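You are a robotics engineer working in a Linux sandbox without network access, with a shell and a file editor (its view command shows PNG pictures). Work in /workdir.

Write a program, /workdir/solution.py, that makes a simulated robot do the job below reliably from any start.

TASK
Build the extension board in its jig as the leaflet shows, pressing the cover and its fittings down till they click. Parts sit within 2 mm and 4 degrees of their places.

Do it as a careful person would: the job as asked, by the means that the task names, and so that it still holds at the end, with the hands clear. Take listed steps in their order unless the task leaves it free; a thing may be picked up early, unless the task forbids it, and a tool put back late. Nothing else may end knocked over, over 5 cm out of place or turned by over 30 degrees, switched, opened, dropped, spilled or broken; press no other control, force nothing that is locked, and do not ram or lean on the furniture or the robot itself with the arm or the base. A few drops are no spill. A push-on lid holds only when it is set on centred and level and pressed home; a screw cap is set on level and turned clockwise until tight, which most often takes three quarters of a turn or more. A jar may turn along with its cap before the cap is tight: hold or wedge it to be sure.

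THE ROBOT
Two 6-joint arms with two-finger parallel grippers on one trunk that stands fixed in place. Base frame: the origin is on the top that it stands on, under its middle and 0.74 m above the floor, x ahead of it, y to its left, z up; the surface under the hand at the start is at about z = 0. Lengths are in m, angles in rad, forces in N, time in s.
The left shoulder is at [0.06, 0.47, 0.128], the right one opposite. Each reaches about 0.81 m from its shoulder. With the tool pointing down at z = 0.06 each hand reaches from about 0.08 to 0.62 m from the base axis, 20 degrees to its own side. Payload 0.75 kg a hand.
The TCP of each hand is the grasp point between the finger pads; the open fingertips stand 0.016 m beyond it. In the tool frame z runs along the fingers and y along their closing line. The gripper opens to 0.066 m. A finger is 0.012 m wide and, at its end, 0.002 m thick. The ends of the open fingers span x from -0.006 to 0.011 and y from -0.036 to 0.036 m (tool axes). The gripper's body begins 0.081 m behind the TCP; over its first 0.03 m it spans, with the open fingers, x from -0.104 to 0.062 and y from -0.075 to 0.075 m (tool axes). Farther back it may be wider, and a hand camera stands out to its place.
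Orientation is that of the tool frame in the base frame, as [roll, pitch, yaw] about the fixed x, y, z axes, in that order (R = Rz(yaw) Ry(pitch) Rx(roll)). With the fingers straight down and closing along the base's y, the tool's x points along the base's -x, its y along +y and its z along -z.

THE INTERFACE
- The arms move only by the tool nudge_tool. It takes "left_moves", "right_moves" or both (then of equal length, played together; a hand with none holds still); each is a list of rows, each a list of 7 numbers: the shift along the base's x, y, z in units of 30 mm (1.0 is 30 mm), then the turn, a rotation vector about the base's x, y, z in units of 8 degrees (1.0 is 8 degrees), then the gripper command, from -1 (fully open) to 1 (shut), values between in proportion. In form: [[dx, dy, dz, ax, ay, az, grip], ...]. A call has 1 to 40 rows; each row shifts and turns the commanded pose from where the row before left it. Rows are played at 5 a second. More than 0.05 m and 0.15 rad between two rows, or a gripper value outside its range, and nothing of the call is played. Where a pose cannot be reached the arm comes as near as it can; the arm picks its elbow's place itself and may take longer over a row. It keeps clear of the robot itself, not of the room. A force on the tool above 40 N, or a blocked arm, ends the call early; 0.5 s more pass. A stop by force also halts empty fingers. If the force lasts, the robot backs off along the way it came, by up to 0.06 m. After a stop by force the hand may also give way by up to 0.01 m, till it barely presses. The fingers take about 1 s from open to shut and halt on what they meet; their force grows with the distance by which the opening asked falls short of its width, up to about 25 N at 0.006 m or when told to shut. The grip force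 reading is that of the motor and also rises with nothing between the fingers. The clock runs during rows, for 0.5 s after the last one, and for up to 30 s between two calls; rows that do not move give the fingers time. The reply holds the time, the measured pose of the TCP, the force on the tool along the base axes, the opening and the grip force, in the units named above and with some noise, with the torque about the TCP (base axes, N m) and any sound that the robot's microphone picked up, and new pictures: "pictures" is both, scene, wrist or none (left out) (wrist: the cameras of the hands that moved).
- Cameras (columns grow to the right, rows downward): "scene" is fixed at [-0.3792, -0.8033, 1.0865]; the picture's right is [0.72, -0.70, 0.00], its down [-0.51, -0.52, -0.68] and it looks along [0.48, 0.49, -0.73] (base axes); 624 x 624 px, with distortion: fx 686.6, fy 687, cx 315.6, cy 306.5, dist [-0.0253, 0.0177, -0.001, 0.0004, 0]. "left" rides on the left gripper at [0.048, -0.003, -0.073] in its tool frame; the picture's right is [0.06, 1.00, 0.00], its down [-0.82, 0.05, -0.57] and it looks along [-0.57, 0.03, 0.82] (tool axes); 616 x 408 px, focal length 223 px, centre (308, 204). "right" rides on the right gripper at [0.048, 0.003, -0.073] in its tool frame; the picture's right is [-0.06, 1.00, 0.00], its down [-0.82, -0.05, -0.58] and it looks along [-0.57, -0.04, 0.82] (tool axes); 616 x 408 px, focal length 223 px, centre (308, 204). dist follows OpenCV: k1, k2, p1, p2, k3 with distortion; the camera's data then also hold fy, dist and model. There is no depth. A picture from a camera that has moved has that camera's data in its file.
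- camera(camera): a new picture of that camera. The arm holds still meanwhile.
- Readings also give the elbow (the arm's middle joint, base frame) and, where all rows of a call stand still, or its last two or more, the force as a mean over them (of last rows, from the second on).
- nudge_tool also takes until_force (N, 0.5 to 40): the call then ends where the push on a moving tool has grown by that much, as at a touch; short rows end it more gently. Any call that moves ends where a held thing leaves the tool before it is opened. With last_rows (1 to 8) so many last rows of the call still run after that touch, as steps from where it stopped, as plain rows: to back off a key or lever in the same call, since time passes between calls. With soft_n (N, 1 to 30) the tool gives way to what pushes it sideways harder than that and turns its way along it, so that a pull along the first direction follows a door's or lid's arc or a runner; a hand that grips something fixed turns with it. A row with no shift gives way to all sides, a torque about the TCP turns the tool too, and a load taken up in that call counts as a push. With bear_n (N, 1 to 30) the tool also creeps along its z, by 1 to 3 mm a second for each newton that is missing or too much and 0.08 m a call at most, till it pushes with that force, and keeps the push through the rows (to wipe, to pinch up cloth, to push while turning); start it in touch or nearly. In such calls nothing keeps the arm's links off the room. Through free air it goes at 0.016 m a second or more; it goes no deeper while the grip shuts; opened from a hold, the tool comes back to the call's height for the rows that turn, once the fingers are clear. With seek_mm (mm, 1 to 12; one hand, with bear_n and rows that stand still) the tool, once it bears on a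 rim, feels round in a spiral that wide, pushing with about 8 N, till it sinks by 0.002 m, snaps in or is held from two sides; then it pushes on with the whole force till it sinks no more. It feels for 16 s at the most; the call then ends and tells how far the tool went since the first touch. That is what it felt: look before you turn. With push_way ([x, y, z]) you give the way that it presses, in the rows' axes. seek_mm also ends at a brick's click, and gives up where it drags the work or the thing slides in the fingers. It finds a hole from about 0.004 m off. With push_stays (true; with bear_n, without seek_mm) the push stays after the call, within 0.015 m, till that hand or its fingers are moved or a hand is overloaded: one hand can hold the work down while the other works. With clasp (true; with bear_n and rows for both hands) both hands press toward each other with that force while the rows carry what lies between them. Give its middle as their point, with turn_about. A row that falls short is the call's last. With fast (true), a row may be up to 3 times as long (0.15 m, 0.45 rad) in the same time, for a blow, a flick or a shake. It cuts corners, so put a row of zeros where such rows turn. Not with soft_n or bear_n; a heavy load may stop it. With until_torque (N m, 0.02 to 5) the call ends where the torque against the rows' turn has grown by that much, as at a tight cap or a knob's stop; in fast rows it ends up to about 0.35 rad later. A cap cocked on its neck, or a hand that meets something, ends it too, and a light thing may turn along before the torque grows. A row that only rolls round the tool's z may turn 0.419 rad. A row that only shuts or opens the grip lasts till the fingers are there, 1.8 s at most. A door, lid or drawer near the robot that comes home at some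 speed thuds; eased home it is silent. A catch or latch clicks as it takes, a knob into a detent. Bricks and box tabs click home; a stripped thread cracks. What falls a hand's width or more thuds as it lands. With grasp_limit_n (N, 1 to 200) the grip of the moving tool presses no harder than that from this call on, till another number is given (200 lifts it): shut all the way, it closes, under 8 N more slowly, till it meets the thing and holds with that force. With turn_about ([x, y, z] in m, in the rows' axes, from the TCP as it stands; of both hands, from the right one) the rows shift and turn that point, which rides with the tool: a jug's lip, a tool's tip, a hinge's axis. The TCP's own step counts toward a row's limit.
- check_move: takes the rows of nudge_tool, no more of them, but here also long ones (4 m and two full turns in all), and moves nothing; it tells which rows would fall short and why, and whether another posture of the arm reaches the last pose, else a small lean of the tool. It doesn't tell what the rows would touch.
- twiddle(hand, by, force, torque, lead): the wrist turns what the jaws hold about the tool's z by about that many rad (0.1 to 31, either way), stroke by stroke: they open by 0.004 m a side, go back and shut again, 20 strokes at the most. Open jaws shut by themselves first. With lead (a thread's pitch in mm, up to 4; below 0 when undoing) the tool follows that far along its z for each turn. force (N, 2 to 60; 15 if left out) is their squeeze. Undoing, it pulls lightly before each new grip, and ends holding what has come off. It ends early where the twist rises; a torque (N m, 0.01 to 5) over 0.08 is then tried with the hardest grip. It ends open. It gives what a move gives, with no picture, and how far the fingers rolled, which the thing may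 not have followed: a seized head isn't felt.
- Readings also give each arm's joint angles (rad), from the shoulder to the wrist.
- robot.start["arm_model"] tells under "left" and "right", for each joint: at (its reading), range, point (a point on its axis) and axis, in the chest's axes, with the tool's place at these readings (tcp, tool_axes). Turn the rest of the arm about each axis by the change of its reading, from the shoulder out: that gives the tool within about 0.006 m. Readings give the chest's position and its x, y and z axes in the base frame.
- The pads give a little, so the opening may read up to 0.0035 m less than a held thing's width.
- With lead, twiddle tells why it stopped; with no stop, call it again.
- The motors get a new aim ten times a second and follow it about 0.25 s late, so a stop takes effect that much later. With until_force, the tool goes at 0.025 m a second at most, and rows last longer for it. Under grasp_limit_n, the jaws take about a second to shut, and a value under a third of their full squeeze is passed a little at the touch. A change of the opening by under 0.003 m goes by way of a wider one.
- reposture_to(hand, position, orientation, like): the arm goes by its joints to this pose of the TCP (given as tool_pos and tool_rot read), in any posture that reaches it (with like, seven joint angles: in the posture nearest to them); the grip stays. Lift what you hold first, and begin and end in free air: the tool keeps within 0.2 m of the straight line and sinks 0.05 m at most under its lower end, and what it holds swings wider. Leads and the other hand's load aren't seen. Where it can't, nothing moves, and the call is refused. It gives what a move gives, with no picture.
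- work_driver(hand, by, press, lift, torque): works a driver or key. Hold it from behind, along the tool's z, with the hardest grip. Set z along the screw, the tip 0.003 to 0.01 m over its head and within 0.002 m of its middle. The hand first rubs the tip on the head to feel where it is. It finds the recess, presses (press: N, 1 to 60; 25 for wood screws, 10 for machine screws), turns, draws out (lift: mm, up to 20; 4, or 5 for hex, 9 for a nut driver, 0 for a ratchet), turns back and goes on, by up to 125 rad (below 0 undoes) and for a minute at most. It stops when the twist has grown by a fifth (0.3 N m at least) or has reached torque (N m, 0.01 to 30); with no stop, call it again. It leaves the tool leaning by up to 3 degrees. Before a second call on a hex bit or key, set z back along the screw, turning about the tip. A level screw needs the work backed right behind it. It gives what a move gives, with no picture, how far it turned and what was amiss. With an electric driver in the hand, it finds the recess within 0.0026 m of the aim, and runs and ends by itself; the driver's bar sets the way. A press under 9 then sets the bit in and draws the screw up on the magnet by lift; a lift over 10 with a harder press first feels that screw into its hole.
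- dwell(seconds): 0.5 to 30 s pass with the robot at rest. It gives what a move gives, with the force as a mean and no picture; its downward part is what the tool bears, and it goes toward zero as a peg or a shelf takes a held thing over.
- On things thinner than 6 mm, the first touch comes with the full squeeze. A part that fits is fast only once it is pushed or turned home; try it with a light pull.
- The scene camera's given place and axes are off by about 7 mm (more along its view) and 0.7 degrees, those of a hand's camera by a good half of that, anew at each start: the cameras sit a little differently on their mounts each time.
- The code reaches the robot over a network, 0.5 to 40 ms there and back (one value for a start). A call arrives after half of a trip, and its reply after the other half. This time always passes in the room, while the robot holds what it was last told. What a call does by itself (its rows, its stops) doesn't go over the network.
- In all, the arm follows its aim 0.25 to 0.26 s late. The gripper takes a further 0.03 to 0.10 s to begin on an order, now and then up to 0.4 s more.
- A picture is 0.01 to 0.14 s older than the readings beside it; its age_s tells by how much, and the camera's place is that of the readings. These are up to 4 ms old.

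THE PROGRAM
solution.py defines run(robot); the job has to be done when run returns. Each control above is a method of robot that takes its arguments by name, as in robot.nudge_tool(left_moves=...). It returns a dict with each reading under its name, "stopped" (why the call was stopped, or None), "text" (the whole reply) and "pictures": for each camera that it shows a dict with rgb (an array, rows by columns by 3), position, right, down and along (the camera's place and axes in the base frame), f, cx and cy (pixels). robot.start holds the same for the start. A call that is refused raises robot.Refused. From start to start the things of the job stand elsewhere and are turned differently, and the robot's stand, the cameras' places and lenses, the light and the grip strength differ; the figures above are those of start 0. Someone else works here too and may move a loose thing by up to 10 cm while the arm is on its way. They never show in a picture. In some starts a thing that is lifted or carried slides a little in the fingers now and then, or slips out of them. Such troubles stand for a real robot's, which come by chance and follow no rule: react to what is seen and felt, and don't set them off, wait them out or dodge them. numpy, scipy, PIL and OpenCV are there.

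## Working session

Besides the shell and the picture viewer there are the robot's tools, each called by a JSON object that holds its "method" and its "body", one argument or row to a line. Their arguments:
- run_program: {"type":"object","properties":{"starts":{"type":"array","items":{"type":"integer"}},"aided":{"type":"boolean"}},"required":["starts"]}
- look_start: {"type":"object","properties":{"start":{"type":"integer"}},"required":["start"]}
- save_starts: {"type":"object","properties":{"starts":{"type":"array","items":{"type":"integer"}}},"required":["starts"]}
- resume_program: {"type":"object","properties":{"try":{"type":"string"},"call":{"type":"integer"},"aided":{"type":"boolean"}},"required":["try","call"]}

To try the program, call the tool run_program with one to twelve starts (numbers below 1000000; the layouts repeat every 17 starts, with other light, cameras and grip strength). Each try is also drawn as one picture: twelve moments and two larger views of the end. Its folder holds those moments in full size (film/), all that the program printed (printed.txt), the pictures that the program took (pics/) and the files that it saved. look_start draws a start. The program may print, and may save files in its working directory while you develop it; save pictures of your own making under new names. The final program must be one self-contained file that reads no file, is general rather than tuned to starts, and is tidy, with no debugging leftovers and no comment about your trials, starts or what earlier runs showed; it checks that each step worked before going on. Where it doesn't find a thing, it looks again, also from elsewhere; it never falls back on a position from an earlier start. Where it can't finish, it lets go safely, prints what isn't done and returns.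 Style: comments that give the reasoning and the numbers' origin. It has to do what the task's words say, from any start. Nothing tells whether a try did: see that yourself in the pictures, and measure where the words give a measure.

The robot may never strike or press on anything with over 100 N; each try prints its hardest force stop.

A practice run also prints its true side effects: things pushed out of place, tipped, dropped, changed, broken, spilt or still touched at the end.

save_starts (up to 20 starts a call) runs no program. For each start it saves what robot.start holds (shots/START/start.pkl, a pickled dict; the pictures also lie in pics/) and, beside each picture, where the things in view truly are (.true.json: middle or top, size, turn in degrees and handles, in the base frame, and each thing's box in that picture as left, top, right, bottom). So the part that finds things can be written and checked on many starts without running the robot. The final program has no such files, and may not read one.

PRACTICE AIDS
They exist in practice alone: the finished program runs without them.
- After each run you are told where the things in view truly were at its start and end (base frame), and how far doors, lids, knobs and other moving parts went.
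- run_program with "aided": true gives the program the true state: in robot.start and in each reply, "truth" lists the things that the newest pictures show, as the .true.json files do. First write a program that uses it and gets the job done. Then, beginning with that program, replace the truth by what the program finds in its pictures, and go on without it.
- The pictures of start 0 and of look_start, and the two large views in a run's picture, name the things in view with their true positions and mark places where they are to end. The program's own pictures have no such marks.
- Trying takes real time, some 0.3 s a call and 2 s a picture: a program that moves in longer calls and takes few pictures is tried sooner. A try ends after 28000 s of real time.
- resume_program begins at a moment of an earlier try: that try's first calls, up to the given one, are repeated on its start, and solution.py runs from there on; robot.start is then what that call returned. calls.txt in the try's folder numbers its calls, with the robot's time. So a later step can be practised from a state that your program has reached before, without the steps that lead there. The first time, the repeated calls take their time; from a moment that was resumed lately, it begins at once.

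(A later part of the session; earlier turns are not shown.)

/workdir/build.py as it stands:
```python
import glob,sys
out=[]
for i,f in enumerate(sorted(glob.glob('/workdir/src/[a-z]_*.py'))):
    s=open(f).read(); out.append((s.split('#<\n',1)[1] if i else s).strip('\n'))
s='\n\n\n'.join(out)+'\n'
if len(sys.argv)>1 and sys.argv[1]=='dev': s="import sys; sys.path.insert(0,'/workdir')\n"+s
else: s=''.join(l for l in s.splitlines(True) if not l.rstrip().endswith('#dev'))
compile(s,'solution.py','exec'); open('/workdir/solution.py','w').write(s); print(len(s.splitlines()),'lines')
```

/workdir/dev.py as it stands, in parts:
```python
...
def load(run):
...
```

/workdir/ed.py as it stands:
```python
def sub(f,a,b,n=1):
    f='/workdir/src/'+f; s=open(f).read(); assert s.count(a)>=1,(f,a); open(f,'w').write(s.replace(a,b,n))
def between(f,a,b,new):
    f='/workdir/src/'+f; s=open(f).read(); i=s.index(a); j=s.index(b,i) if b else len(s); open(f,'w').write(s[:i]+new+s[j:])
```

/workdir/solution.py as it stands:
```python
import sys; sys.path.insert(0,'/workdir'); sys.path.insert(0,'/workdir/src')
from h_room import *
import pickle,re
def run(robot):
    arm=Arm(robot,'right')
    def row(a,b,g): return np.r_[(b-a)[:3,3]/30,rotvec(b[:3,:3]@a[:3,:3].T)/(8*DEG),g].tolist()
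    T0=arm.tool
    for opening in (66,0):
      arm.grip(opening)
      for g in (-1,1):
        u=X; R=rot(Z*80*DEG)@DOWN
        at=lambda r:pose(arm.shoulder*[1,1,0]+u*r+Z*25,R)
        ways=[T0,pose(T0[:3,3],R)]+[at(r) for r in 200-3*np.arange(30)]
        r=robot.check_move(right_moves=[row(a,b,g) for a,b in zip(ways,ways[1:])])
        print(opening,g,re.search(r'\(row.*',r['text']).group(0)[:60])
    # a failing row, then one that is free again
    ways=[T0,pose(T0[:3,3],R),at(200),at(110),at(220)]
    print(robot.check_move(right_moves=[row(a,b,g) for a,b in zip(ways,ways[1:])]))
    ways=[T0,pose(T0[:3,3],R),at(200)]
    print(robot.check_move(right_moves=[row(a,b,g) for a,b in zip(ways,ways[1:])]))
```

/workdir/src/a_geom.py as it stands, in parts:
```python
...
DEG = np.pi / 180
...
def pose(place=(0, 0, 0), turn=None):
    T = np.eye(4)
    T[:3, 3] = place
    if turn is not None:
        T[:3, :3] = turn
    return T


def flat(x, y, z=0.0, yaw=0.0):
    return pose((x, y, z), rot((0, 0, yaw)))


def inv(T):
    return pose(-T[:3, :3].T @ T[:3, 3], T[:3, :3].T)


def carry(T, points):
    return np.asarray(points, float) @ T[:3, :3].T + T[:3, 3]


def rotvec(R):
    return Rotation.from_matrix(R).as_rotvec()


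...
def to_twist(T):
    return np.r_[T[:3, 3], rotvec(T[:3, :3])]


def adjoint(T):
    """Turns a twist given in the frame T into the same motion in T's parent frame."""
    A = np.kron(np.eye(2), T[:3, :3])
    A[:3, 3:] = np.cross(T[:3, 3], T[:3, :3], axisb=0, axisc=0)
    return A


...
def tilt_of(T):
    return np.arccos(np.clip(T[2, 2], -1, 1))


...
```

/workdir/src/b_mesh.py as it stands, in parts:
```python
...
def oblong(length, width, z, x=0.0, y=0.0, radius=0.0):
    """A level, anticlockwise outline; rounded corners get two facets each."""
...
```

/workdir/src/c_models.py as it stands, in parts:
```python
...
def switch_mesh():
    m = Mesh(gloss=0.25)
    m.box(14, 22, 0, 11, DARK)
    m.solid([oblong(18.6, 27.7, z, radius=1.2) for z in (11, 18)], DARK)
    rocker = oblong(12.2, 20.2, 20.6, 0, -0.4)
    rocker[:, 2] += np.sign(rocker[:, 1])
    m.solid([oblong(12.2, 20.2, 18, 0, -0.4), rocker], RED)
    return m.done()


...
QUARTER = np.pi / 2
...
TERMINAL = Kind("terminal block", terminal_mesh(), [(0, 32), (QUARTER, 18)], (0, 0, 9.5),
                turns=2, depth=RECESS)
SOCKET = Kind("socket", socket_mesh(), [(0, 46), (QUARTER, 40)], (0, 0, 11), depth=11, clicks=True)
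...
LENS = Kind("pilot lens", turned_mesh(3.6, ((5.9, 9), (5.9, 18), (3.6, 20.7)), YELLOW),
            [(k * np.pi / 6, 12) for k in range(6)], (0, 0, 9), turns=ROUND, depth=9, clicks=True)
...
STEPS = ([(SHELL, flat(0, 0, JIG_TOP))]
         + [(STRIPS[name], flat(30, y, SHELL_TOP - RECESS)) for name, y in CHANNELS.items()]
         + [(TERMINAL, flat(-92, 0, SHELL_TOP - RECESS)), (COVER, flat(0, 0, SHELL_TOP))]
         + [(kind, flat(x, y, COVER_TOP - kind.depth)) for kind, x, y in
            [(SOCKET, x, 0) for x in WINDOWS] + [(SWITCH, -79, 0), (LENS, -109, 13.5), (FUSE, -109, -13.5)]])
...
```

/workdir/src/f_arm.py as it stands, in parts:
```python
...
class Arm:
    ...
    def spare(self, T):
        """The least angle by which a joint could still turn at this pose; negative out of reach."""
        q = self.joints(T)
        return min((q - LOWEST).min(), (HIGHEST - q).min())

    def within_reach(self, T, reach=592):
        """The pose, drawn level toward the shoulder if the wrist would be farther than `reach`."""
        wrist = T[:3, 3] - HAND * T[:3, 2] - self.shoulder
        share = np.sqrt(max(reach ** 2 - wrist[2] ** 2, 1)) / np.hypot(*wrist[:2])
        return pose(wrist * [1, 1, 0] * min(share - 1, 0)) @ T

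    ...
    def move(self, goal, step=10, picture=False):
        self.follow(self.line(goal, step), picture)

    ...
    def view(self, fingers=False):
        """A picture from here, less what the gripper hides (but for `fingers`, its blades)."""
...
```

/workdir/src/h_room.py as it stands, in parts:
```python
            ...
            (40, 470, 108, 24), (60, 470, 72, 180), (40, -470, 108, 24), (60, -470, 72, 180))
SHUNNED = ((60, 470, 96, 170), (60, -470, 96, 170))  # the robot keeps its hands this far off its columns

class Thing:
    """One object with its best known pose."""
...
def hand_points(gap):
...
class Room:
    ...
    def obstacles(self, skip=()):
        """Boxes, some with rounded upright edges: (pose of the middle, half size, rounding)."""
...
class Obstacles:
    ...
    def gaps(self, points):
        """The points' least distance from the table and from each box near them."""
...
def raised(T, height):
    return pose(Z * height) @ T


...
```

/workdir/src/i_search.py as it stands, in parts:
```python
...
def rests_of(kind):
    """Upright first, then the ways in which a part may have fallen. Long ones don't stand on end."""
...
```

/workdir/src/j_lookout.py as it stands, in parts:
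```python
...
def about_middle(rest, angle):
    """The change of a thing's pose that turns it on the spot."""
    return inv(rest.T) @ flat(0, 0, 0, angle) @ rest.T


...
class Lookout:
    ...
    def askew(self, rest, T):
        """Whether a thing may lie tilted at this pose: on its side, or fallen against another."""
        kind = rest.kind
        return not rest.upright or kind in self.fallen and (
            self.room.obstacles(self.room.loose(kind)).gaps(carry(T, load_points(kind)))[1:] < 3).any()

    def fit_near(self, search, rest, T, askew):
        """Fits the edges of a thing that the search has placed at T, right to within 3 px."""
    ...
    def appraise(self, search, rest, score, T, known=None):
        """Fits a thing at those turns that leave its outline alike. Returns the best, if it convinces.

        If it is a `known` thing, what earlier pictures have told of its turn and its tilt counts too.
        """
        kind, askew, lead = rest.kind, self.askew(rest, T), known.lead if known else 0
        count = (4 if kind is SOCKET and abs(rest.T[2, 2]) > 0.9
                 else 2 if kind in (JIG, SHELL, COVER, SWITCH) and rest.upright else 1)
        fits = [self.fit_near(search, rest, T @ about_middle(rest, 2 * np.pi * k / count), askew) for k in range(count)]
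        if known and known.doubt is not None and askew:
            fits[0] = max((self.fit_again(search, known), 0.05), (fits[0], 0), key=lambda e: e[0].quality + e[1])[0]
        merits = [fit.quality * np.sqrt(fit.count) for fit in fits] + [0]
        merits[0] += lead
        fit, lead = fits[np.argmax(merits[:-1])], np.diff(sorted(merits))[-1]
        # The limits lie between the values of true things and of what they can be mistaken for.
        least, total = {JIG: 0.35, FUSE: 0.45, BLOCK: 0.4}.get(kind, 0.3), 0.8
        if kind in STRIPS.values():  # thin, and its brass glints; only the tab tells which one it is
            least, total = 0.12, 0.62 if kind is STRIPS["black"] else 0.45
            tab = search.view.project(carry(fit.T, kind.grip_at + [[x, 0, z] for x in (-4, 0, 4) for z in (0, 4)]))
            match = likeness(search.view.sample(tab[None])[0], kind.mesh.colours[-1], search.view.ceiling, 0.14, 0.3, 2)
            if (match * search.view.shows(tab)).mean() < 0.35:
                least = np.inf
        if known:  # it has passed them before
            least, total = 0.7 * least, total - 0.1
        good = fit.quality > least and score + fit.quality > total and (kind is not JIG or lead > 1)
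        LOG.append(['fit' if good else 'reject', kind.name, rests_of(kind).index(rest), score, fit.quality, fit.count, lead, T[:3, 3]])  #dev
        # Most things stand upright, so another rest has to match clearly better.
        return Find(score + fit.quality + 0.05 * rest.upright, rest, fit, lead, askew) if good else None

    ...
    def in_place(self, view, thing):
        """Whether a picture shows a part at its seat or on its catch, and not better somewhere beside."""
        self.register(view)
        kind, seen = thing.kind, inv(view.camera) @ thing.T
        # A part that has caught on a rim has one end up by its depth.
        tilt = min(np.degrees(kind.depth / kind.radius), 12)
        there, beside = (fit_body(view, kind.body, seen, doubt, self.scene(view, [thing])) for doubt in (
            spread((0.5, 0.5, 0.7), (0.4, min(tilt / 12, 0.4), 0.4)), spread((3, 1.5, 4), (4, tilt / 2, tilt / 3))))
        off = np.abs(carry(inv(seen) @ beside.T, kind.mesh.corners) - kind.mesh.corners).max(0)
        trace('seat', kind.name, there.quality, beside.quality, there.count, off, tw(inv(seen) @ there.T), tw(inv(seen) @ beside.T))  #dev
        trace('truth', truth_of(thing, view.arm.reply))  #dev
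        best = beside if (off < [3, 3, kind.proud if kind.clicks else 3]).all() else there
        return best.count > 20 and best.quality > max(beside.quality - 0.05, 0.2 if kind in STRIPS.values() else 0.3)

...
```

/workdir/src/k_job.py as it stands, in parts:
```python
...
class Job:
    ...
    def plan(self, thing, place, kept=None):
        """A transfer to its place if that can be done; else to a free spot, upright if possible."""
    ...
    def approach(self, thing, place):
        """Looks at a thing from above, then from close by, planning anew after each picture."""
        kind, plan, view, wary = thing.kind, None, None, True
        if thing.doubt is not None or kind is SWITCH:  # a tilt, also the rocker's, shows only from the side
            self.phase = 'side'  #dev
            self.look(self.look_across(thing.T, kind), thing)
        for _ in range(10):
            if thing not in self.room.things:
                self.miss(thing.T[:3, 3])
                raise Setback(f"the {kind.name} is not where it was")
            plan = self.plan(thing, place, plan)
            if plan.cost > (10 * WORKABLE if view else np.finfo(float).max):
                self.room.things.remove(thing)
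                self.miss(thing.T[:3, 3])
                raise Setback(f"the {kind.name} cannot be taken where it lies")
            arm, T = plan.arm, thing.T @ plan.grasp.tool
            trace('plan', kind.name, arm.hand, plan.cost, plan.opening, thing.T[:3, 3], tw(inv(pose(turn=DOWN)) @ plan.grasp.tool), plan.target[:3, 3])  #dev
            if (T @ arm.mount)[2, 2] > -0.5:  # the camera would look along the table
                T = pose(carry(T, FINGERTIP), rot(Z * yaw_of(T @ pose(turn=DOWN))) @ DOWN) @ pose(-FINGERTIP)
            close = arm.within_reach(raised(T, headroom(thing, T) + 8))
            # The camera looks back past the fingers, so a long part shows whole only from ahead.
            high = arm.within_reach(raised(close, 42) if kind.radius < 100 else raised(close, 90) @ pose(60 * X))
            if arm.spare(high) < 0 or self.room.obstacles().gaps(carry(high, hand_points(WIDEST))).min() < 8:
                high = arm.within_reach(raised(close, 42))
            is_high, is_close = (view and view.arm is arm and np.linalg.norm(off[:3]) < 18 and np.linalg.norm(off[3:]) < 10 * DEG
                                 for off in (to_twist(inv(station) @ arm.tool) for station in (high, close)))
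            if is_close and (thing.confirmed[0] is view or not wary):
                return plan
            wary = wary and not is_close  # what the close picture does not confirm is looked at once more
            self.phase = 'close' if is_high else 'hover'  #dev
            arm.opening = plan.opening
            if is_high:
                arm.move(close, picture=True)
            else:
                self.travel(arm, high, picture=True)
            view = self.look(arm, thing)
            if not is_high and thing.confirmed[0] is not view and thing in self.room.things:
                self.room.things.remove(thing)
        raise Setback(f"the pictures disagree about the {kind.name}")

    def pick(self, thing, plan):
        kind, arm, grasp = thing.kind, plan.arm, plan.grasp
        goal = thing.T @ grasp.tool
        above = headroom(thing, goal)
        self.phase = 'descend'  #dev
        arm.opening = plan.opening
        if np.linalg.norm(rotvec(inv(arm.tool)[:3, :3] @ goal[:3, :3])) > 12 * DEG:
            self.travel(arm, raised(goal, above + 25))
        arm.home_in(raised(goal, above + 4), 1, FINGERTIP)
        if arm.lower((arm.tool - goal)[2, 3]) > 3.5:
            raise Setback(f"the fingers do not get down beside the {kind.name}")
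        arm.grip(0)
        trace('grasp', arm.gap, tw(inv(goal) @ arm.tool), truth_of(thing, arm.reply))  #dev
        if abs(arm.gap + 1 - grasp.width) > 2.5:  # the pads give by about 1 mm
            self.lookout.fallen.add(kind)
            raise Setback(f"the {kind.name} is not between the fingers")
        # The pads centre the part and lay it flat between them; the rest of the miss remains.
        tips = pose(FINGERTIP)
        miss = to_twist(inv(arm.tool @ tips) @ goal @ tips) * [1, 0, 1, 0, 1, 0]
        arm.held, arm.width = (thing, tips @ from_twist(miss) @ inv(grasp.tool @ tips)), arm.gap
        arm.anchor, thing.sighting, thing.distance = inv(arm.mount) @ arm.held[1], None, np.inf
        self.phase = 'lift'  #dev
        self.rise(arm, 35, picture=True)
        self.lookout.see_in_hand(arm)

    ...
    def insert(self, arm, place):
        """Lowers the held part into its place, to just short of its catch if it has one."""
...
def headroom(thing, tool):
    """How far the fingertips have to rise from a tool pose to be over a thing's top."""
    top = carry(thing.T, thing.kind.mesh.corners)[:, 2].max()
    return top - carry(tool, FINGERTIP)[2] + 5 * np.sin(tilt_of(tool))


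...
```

```bash
cd /workdir && export OMP_NUM_THREADS=1 && cat > z10.py <<'E'
import sys,pickle; sys.path.insert(0,'src')
from h_room import *
data=[d for d in pickle.load(open('cm3.pkl','rb')) if d[2]<50]
def ev(B):
    sh=Obstacles([(flat(x, y), (0, 0, height), radius) for x, y, radius, height in B])
    g=np.array([min([*sh.gaps(carry(d[-1],hand_points(d[0])))[1:],30]) for d in data]); return g
for B in ([(60,-470,96,170)],[(65,-470,107,76)],[(65,-470,107,76),(60,-470,72,180)],[(65,-470,112,76),(60,-470,72,180)],[(65,-470,118,55),(65,-470,104,80),(60,-470,72,180)],[(65,-470,122,45),(65,-470,104,80),(60,-470,72,180)],[(65,-470,120,50),(65,-470,102,90),(60,-470,72,180)],[(65,-470,116,60),(60,-470,72,180)],[(65,-470,116,65),(60,-470,85,110),(60,-470,72,180)]):
    print(B,np.percentile(ev(B),[2,10,25,50,75,90,98,100]).round(1))
E
python z10.py
```

```text
[(60, -470, 96, 170)] [-48.  -32.5 -23.7 -11.2  -0.3   8.   15.3  20.2]
[(65, -470, 107, 76)] [-11.5  -8.2  -4.6  -1.4   2.    4.6   7.4  11.1]
[(65, -470, 107, 76), (60, -470, 72, 180)] [-27.2 -12.8  -7.6  -3.    0.5   3.2   6.3  10.4]
[(65, -470, 112, 76), (60, -470, 72, 180)] [-27.2 -15.1  -9.8  -6.3  -2.1   0.2   2.5   5.4]
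[(65, -470, 118, 55), (65, -470, 104, 80), (60, -470, 72, 180)] [-27.2 -14.8  -9.3  -5.   -1.2   0.8   4.5   6.3]
[(65, -470, 122, 45), (65, -470, 104, 80), (60, -470, 72, 180)] [-27.3 -15.8  -9.9  -5.4  -1.4   1.1   4.5   6.2]
[(65, -470, 120, 50), (65, -470, 102, 90), (60, -470, 72, 180)] [-28.4 -16.8 -11.1  -6.5  -2.6   0.    4.1   6.5]
[(65, -470, 116, 60), (60, -470, 72, 180)] [-27.2 -13.4  -8.2  -3.9   0.2   2.9   6.2  14.1]
[(65, -470, 116, 65), (60, -470, 85, 110), (60, -470, 72, 180)] [-27.2 -15.6 -10.3  -6.5  -2.3   0.4   3.7   7.9]
```

```bash
cd /workdir && export OMP_NUM_THREADS=1 && cp -r src old/src6 && python - <<'E'
from ed import *
sub('src/h_room.py',"SHUNNED = ((60, 470, 96, 170), (60, -470, 96, 170))  # the robot keeps its hands this far off its columns",
"# The robot itself keeps its hands out of this space round each column's foot, as check_move tells.\nSHUNNED = ((65, 470, 109, 78), (65, -470, 109, 78))")
sub('src/c_models.py',"""    rocker = oblong(12.2, 20.2, 20.6, 0, -0.4)
    rocker[:, 2] += np.sign(rocker[:, 1])""","""    rocker = oblong(12.2, 20.2, 20.3, 0, -0.4)
    rocker[:, 2] += 1.45 * np.sign(rocker[:, 1])""")
sub('src/j_lookout.py',"""        kind, askew, lead = rest.kind, self.askew(rest, T), known.lead if known else 0
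""","""        kind, askew, lead = rest.kind, self.askew(rest, T), 0
""")
sub('src/j_lookout.py',"""        fits = [self.fit_near(search, rest, T @ about_middle(rest, 2 * np.pi * k / count), askew) for k in range(count)]
""","""        turns = [T @ about_middle(rest, 2 * np.pi * k / count) for k in range(count)]
        if known:
            turns.sort(key=lambda turn: apart(turn, known.T)[1])
            lead = known.lead * (apart(turns[0], known.T) < [20, 15 * DEG]).all()
        fits = [self.fit_near(search, rest, turn, askew) for turn in turns]
""")
sub('src/a_geom.py',"def adjoint(T):",'''def apart(a, b):
    """The distance and the angle between two poses."""
    return np.linalg.norm(to_twist(inv(a) @ b).reshape(2, 3), axis=1)


def adjoint(T):''')
between('src/k_job.py',"            close = arm.within_reach(raised(T, headroom(thing, T) + 8))","            if is_close and (thing.confirmed","""            obstacles, points = self.room.obstacles(), hand_points(plan.opening)
            close = max((arm.within_reach(raised(T, headroom(thing, T) + height)) for height in range(8, 80, 10)),
                        key=lambda station: min(obstacles.gaps(carry(station, points)).min(), 3))
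            # The camera looks back past the fingers, so a long part shows whole only from ahead.
            high = arm.within_reach(raised(close, 42) if kind.radius < 100 else raised(close, 90) @ pose(60 * X))
            if arm.spare(high) < 0 or obstacles.gaps(carry(high, points)).min() < 8:
                high = arm.within_reach(raised(close, 42))
            is_high, is_close = (view and view.arm is arm and (apart(station, sent) < [18, 10 * DEG]).all()
                                 for station in (high, close))
""")
sub('src/k_job.py',"""            arm.opening = plan.opening
            if is_high:
                arm.move(close""","""            arm.opening, sent = plan.opening, close if is_high else high
            if is_high:
                arm.move(close""")
sub('src/k_job.py',"kind, plan, view, wary = thing.kind, None, None, True","kind, plan, view, sent, wary = thing.kind, None, None, None, True")
sub('src/k_job.py',"if np.linalg.norm(rotvec(inv(arm.tool)[:3, :3] @ goal[:3, :3])) > 12 * DEG:","if apart(arm.tool, goal)[1] > 12 * DEG:")
E
cat ed.py; sed -n '/def approach/,/def pick/p' src/k_job.py; awk '/== switch/{f=1} /== pilot/{f=0} f' runs/024_start28/trace.txt | grep -vE "^[0-9]+ (fit|reject) [^s]" | cut -c1-170 | head -70
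```

```text
def sub(f,a,b,n=1):
    f='/workdir/src/'+f; s=open(f).read(); assert s.count(a)>=1,(f,a); open(f,'w').write(s.replace(a,b,n))
def between(f,a,b,new):
    f='/workdir/src/'+f; s=open(f).read(); i=s.index(a); j=s.index(b,i) if b else len(s); open(f,'w').write(s[:i]+new+s[j:])
    def approach(self, thing, place):
        """Looks at a thing from above, then from close by, planning anew after each picture."""
        kind, plan, view, wary = thing.kind, None, None, True
        if thing.doubt is not None or kind is SWITCH:  # a tilt, also the rocker's, shows only from the side
            self.phase = 'side'  #dev
            self.look(self.look_across(thing.T, kind), thing)
        for _ in range(10):
            if thing not in self.room.things:
                self.miss(thing.T[:3, 3])
                raise Setback(f"the {kind.name} is not where it was")
            plan = self.plan(thing, place, plan)
            if plan.cost > (10 * WORKABLE if view else np.finfo(float).max):
                self.room.things.remove(thing)
                self.miss(thing.T[:3, 3])
                raise Setback(f"the {kind.name} cannot be taken where it lies")
            arm, T = plan.arm, thing.T @ plan.grasp.tool
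            trace('plan', kind.name, arm.hand, plan.cost, plan.opening, thing.T[:3, 3], tw(inv(pose(turn=DOWN)) @ plan.grasp.tool), plan.target[:3, 3])  #dev
            if (T @ arm.mount)[2, 2] > -0.5:  # the camera would look along the table
                T = pose(carry(T, FINGERTIP), rot(Z * yaw_of(T @ pose(turn=DOWN))) @ DOWN) @ pose(-FINGERTIP)
            close = arm.within_reach(raised(T, headroom(thing, T) + 8))
            # The camera looks back past the fingers, so a long part shows whole only from ahead.
            high = arm.within_reach(raised(close, 42) if kind.radius < 100 else raised(close, 90) @ pose(60 * X))
            if arm.spare(high) < 0 or self.room.obstacles().gaps(carry(high, hand_points(WIDEST))).min() < 8:
                high = arm.within_reach(raised(close, 42))
            is_high, is_close = (view and view.arm is arm and np.linalg.norm(off[:3]) < 18 and np.linalg.norm(off[3:]) < 10 * DEG
                                 for off in (to_twist(inv(station) @ arm.tool) for station in (high, close)))
            if is_close and (thing.confirmed[0] is view or not wary):
                return plan
            wary = wary and not is_close  # what the close picture does not confirm is looked at once more
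            self.phase = 'close' if is_high else 'hover'  #dev
            arm.opening = plan.opening
            if is_high:
                arm.move(close, picture=True)
            else:
                self.travel(arm, high, picture=True)
            view = self.look(arm, thing)
            if not is_high and thing.confirmed[0] is not view and thing in self.room.things:
                self.room.things.remove(thing)
        raise Setback(f"the pictures disagree about the {kind.name}")

    def pick(self, thing, plan):
291 == switch 507.10
292 reg 0.42 548 [1.3 0.2 0.8 0.3 -0.2 -0.1]
292 board 0.50 167 [-0.4 0.2 0.1 -0.2 -0.1 -0.1]
292 fit switch 0 0.79 0.58 131 2.66 [143.9 37.0 0.0]
292 plan switch left 0.68 40 [141.6 38.9 0.0] [4.0 0.0 -26.5 -0.0 -0.0 -180.0] [303.9 54.9 39.4]
294 reg 0.43 890 [0.5 -0.0 0.9 0.2 0.1 -0.1]
294 board 0.46 412 [-0.4 0.2 0.1 0.0 0.1 -0.2]
294 fit switch 0 0.82 0.50 119 3.09 [139.7 38.4 0.0]
294 plan switch left -0.32 40 [140.6 38.8 0.0] [4.0 0.0 -26.5 -0.0 -0.0 -180.0] [303.5 55.4 40.0]
295 reg 0.40 575 [0.3 0.1 0.8 0.2 0.1 -0.1]
295 board 0.45 205 [-0.2 0.2 0.1 0.0 -0.0 -0.2]
295 fit switch 0 0.75 0.53 153 4.09 [139.6 39.4 0.0]
295 plan switch left -0.32 40 [140.5 38.6 0.0] [4.0 0.0 -26.5 -0.0 -0.0 -180.0] [303.6 55.3 39.8]
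296 home [0.7 0.8 0.9] 0.36
297 home [1.3 -0.4 0.4] 0.10
298 home [1.1 -0.3 0.6] 0.10
303 grasp 27.00 [1.5 0.4 2.0 -0.1 0.2 0.5] [-2.5 -0.6 0.2 -0.8 0.0 0.0]
304 hand 0.43 0.43 133 [-0.4 -0.1 0.0 0.1 -0.1 -0.0] [-0.3 -0.1 -0.0 0.1 -0.2 0.1] 27.00
304 truth [-3.4 -0.3 0.5 -0.4 0.0 0.1]
305 hand 0.42 0.42 132 [-0.4 -0.2 -0.0 -0.0 -0.0 0.1] [-0.3 -0.2 -0.1 -0.0 -0.1 0.2] 27.00
305 truth [-3.7 -1.5 0.0 -0.3 0.0 0.1]
305 reg 0.63 609 [0.5 -0.2 0.3 0.3 0.0 -0.1]
305 board 0.62 393 [-0.1 -0.0 0.1 -0.2 -0.1 -0.2]
306 hand 0.40 0.40 131 [-0.3 -0.2 0.0 -0.0 -0.1 0.1] [-0.3 -0.2 -0.0 -0.0 -0.2 0.2] 27.00
306 truth [-3.8 -1.1 0.3 0.3 0.0 0.1]
306 reg 0.62 628 [0.6 0.1 0.2 0.1 -0.1 -0.1]
306 board 0.62 420 [-0.1 -0.2 0.1 -0.2 -0.0 -0.2]
307 home [-0.4 0.5 -0.3] 0.14
308 home [-0.3 -0.2 1.4] 0.17
308 over [-0.2 0.3 13.1 -0.1 0.2 -0.1]
310 in [-0.6 0.6 7.0 0.1 -0.1 -0.1] () [-3.8 -1.7 0.2 0.3 1.0 0.2]
312 reg 0.54 765 [0.3 0.1 0.1 -0.2 -0.1 -0.0]
312 board 0.51 566 [-0.0 -0.3 0.2 -0.1 -0.0 -0.2]
312 seat switch 0.36 0.45 132 [0.6 0.2 7.1] [-1.4 0.1 4.1 0.0 -0.2 0.3] [-0.0 -0.0 6.8 -0.6 -1.4 0.4]
312 truth [-3.3 -1.2 7.1 0.2 1.0 0.3]
313 reg 0.51 1030 [0.2 0.1 -0.0 -0.1 -0.2 0.1]
313 board 0.48 788 [-0.0 -0.3 0.1 -0.0 -0.0 -0.2]
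313 seat switch 0.10 0.42 98 [1.0 0.5 7.3] [0.4 -0.2 1.3 0.0 0.1 -0.0] [0.7 0.1 7.2 -0.2 -0.3 -1.6]
313 truth [-3.2 -1.3 7.3 0.1 1.0 0.2]
315 reg 0.56 775 [0.2 0.0 0.2 -0.3 -0.0 -0.1]
315 board 0.55 556 [0.1 -0.4 0.2 -0.1 -0.0 -0.2]
315 seat switch 0.15 0.46 136 [1.0 0.3 7.1] [-0.6 1.0 1.3 -0.1 -0.1 -0.0] [-0.3 0.3 6.8 0.2 -1.9 -0.0]
315 truth [-3.4 -1.0 6.9 0.2 1.0 0.3]
315 EV setback switch verify the switch does not lie in its place
315 == switch 858.90
317 reg 0.66 604 [-0.1 -0.2 0.1 -0.3 0.0 0.0]
317 board 0.67 381 [0.2 -0.6 0.3 -0.2 -0.0 -0.2]
317 fit switch 0 0.64 0.46 123 0.73 [304.2 51.3 50.3]
319 reg 0.57 867 [0.0 0.1 0.3 -0.3 -0.2 0.1]
319 board 0.56 636 [0.2 -0.5 0.1 -0.0 -0.0 -0.2]
319 fit switch 0 0.60 0.41 110 1.08 [303.5 61.4 50.4]
319 fit switch 0 0.58 0.42 111 0.55 [303.8 61.8 50.4]
319 reject switch 1 0.46 0.17 115 1.79 [307.8 81.8 64.3]
319 reject switch 2 0.40 0.20 155 2.54 [303.0 66.5 72.0]
319 reject switch 3 0.28 0.15 143 1.78 [311.8 78.4 64.3]
319 reject switch 4 0.48 0.23 143 2.71 [307.9 70.1 59.7]
319 reject switch 5 0.45 0.21 152 2.53 [303.3 56.2 59.7]
319 plan switch left 0.63 40 [303.5 54.8 46.6] [-4.0 0.0 -26.5 0.0 0.0 0.0] [303.2 55.0 39.2]
320 reg 0.57 1122 [-0.4 0.3 0.3 -0.1 -0.0 0.1]
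320 board 0.58 792 [0.1 -0.5 0.1 -0.0 -0.0 -0.2]
320 fit switch 0 0.41 0.47 118 1.10 [303.6 57.0 50.4]
320 fit switch 0 0.41 0.47 118 0.08 [304.9 57.4 50.4]
320 reject switch 1 0.28 0.23 89 2.13 [313.3 63.7 64.3]
320 reject switch 3 0.29 0.20 108 2.05 [314.3 59.7 64.3]
320 reject switch 4 0.33 0.24 85 2.24 [299.6 68.3 59.7]
320 plan switch left -0.37 40 [303.5 55.2 46.4] [-4.0 0.0 -26.5 0.0 0.0 0.0] [303.2 55.3 39.4]
321 reg 0.60 1130 [-0.0 0.2 -0.2 -0.1 -0.0 0.1]
321 board 0.59 813 [0.0 -0.5 0.1 -0.0 0.0 -0.2]
321 fit switch 0 0.46 0.44 135 1.33 [304.1 56.1 49.9]
321 fit switch 0 0.52 0.45 135 0.40 [301.8 54.9 49.9]Traceback (most recent call last):
  File "<stdin>", line 2, in <module>
  File "/workdir/ed.py", line 2, in sub
    f='/workdir/src/'+f; s=open(f).read(); assert s.count(a)>=1,(f,a); open(f,'w').write(s.replace(a,b,n))
                           ~~~~^^^
FileNotFoundError: [Errno 2] No such file or directory: '/workdir/src/src/h_room.py'
```

```bash
cd /workdir && export OMP_NUM_THREADS=1 && python - <<'E'
from ed import *
sub('h_room.py',"SHUNNED = ((60, 470, 96, 170), (60, -470, 96, 170))  # the robot keeps its hands this far off its columns",
"# The robot itself keeps its hands out of this space round each column's foot, as check_move tells.\nSHUNNED = ((65, 470, 109, 78), (65, -470, 109, 78))")
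sub('c_models.py',"""    rocker = oblong(12.2, 20.2, 20.6, 0, -0.4)
    rocker[:, 2] += np.sign(rocker[:, 1])""","""    rocker = oblong(12.2, 20.2, 20.3, 0, -0.4)
    rocker[:, 2] += 1.45 * np.sign(rocker[:, 1])""")
sub('j_lookout.py',"""        kind, askew, lead = rest.kind, self.askew(rest, T), known.lead if known else 0
""","""        kind, askew, lead = rest.kind, self.askew(rest, T), 0
""")
sub('j_lookout.py',"""        fits = [self.fit_near(search, rest, T @ about_middle(rest, 2 * np.pi * k / count), askew) for k in range(count)]
""","""        turns = [T @ about_middle(rest, 2 * np.pi * k / count) for k in range(count)]
        if known:
            turns.sort(key=lambda turn: apart(turn, known.T)[1])
            lead = known.lead * (apart(turns[0], known.T) < [20, 15 * DEG]).all()
        fits = [self.fit_near(search, rest, turn, askew) for turn in turns]
""")
sub('j_lookout.py',"kind.proud if kind.clicks else 3]","kind.proud + 1.5 if kind.clicks else 3]")
sub('a_geom.py',"def adjoint(T):",'''def apart(a, b):
    """The distance and the angle between two poses."""
    return np.linalg.norm(to_twist(inv(a) @ b).reshape(2, 3), axis=1)


def adjoint(T):''')
between('k_job.py',"            close = arm.within_reach(raised(T, headroom(thing, T) + 8))","            if is_close and (thing.confirmed","""            obstacles, points = self.room.obstacles(), hand_points(plan.opening)
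            close = max((arm.within_reach(raised(T, headroom(thing, T) + height)) for height in range(8, 80, 10)),
                        key=lambda station: min(obstacles.gaps(carry(station, points)).min(), 3))
            # The camera looks back past the fingers, so a long part shows whole only from ahead.
            high = arm.within_reach(raised(close, 42) if kind.radius < 100 else raised(close, 90) @ pose(60 * X))
            if arm.spare(high) < 0 or obstacles.gaps(carry(high, points)).min() < 8:
                high = arm.within_reach(raised(close, 42))
            is_high, is_close = (view and view.arm is arm and (apart(station, sent) < [18, 10 * DEG]).all()
                                 for station in (high, close))
""")
sub('k_job.py',"""            arm.opening = plan.opening
            if is_high:
                arm.move(close""","""            arm.opening, sent = plan.opening, close if is_high else high
            if is_high:
                arm.move(close""")
sub('k_job.py',"kind, plan, view, wary = thing.kind, None, None, True","kind, plan, view, sent, wary = thing.kind, None, None, None, True")
sub('k_job.py',"if np.linalg.norm(rotvec(inv(arm.tool)[:3, :3] @ goal[:3, :3])) > 12 * DEG:","if apart(arm.tool, goal)[1] > 12 * DEG:")
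E
grep -E "lens" runs/024_start19/trace.txt | awk '$1>=280 && $1<=295' | cut -c1-140; cat > z11.py <<'E'
import sys; sys.path.insert(0,'src'); from rv import *
from k_job import *
L=dev.load('024_start26'); r=R(); r.start=L[0][2]; job=Job(r); job.lookout.board=flat(200,25,0,-QUARTER); rnd=np.random.default_rng(0)
def cost(kind,x,y,yaw,k=7):
    th=Thing(rests_of(kind)[0],flat(x,y,0,yaw*DEG)); job.room.things=[th]
    p=job.plan(th,[p for kk,p in STEPS if kk is kind][-1]); 
    return p
for a in ((SOCKET,207,-445,154),(SOCKET,56,-321,20),(SOCKET,56,-321,45),(SOCKET,112,-317,45),(SOCKET,112,-317,20),(TERMINAL,94,352,45),(TERMINAL,94,352,20),(TERMINAL,94,352,70),(LENS,75,316,0)):
    p=cost(*a); print(a[0].name,a[1:],round(p.cost,1),p.opening,p.target[:3,3].round(),np.degrees(np.pi-tilt_of(job.room.things[0].T@p.grasp.tool)).round())
for rr in (120,130,140,150):
    print(rr,[round(min(cost(SOCKET,60+rr*np.cos(a),-470+rr*np.sin(a),rnd.uniform(0,90)).cost,999)) for a in rnd.uniform(-.5,1.6,10)])
E
python z11.py
```

```text
286 fit pilot lens 0 0.76 0.59 11 1.94 [360.4 269.7 0.0]
286 lost to overlap pilot lens [343.6 258.7 0.0]
286 new pilot lens 0 1.40 [342.3 258.1 0.0]
289 fit pilot lens 0 0.94 0.58 22 4.64 [356.0 269.0 0.0]
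289 fit pilot lens 0 0.87 0.59 16 2.35 [356.5 270.0 0.0]
291 fit pilot lens 0 0.65 0.53 10 1.68 [359.1 271.3 0.0]
291 lost to overlap pilot lens [342.3 257.7 0.0]
291 new pilot lens 0 1.23 [343.2 259.2 0.1]
293 fit pilot lens 0 0.69 0.56 11 1.86 [359.7 269.4 0.0]
293 lost to overlap pilot lens [343.1 259.2 0.0]
293 new pilot lens 0 1.30 [342.8 258.7 0.0]
socket (207, -445, 154) 2.5 58 [200. -74.  39.] 18.0
socket (56, -321, 20) 0.3 52 [200. -74.  39.] 0.0
socket (56, -321, 45) 2.5 52 [200. -74.  39.] 18.0
socket (112, -317, 45) 0.5 58 [200. -74.  39.] 0.0
socket (112, -317, 20) 0.5 52 [200. -74.  39.] 6.0
terminal block (94, 352, 45) 6.1 25 [200. 117.  14.] 24.0
terminal block (94, 352, 20) 1.4 30 [200. 117.  14.] 12.0
terminal block (94, 352, 70) 25.4 39 [200. 117.  14.] 36.0
pilot lens (75, 316, 0) 0.3 24 [214. 134.  41.] 0.0
120 [179, 3, 11, 999, 2, 20, 999, 5, 6, 999]
130 [1, 38, 36, 1, 1, 1, 10, 1, 4, 2]
140 [3, 1, 3, 1, 1, 1, 7, 1, 5, 1]
150 [2, 0, 1, 3, 3, 1, 1, 1, 0, 1]
```

```bash
cd /workdir && python build.py dev
```

```text
2239 lines
```

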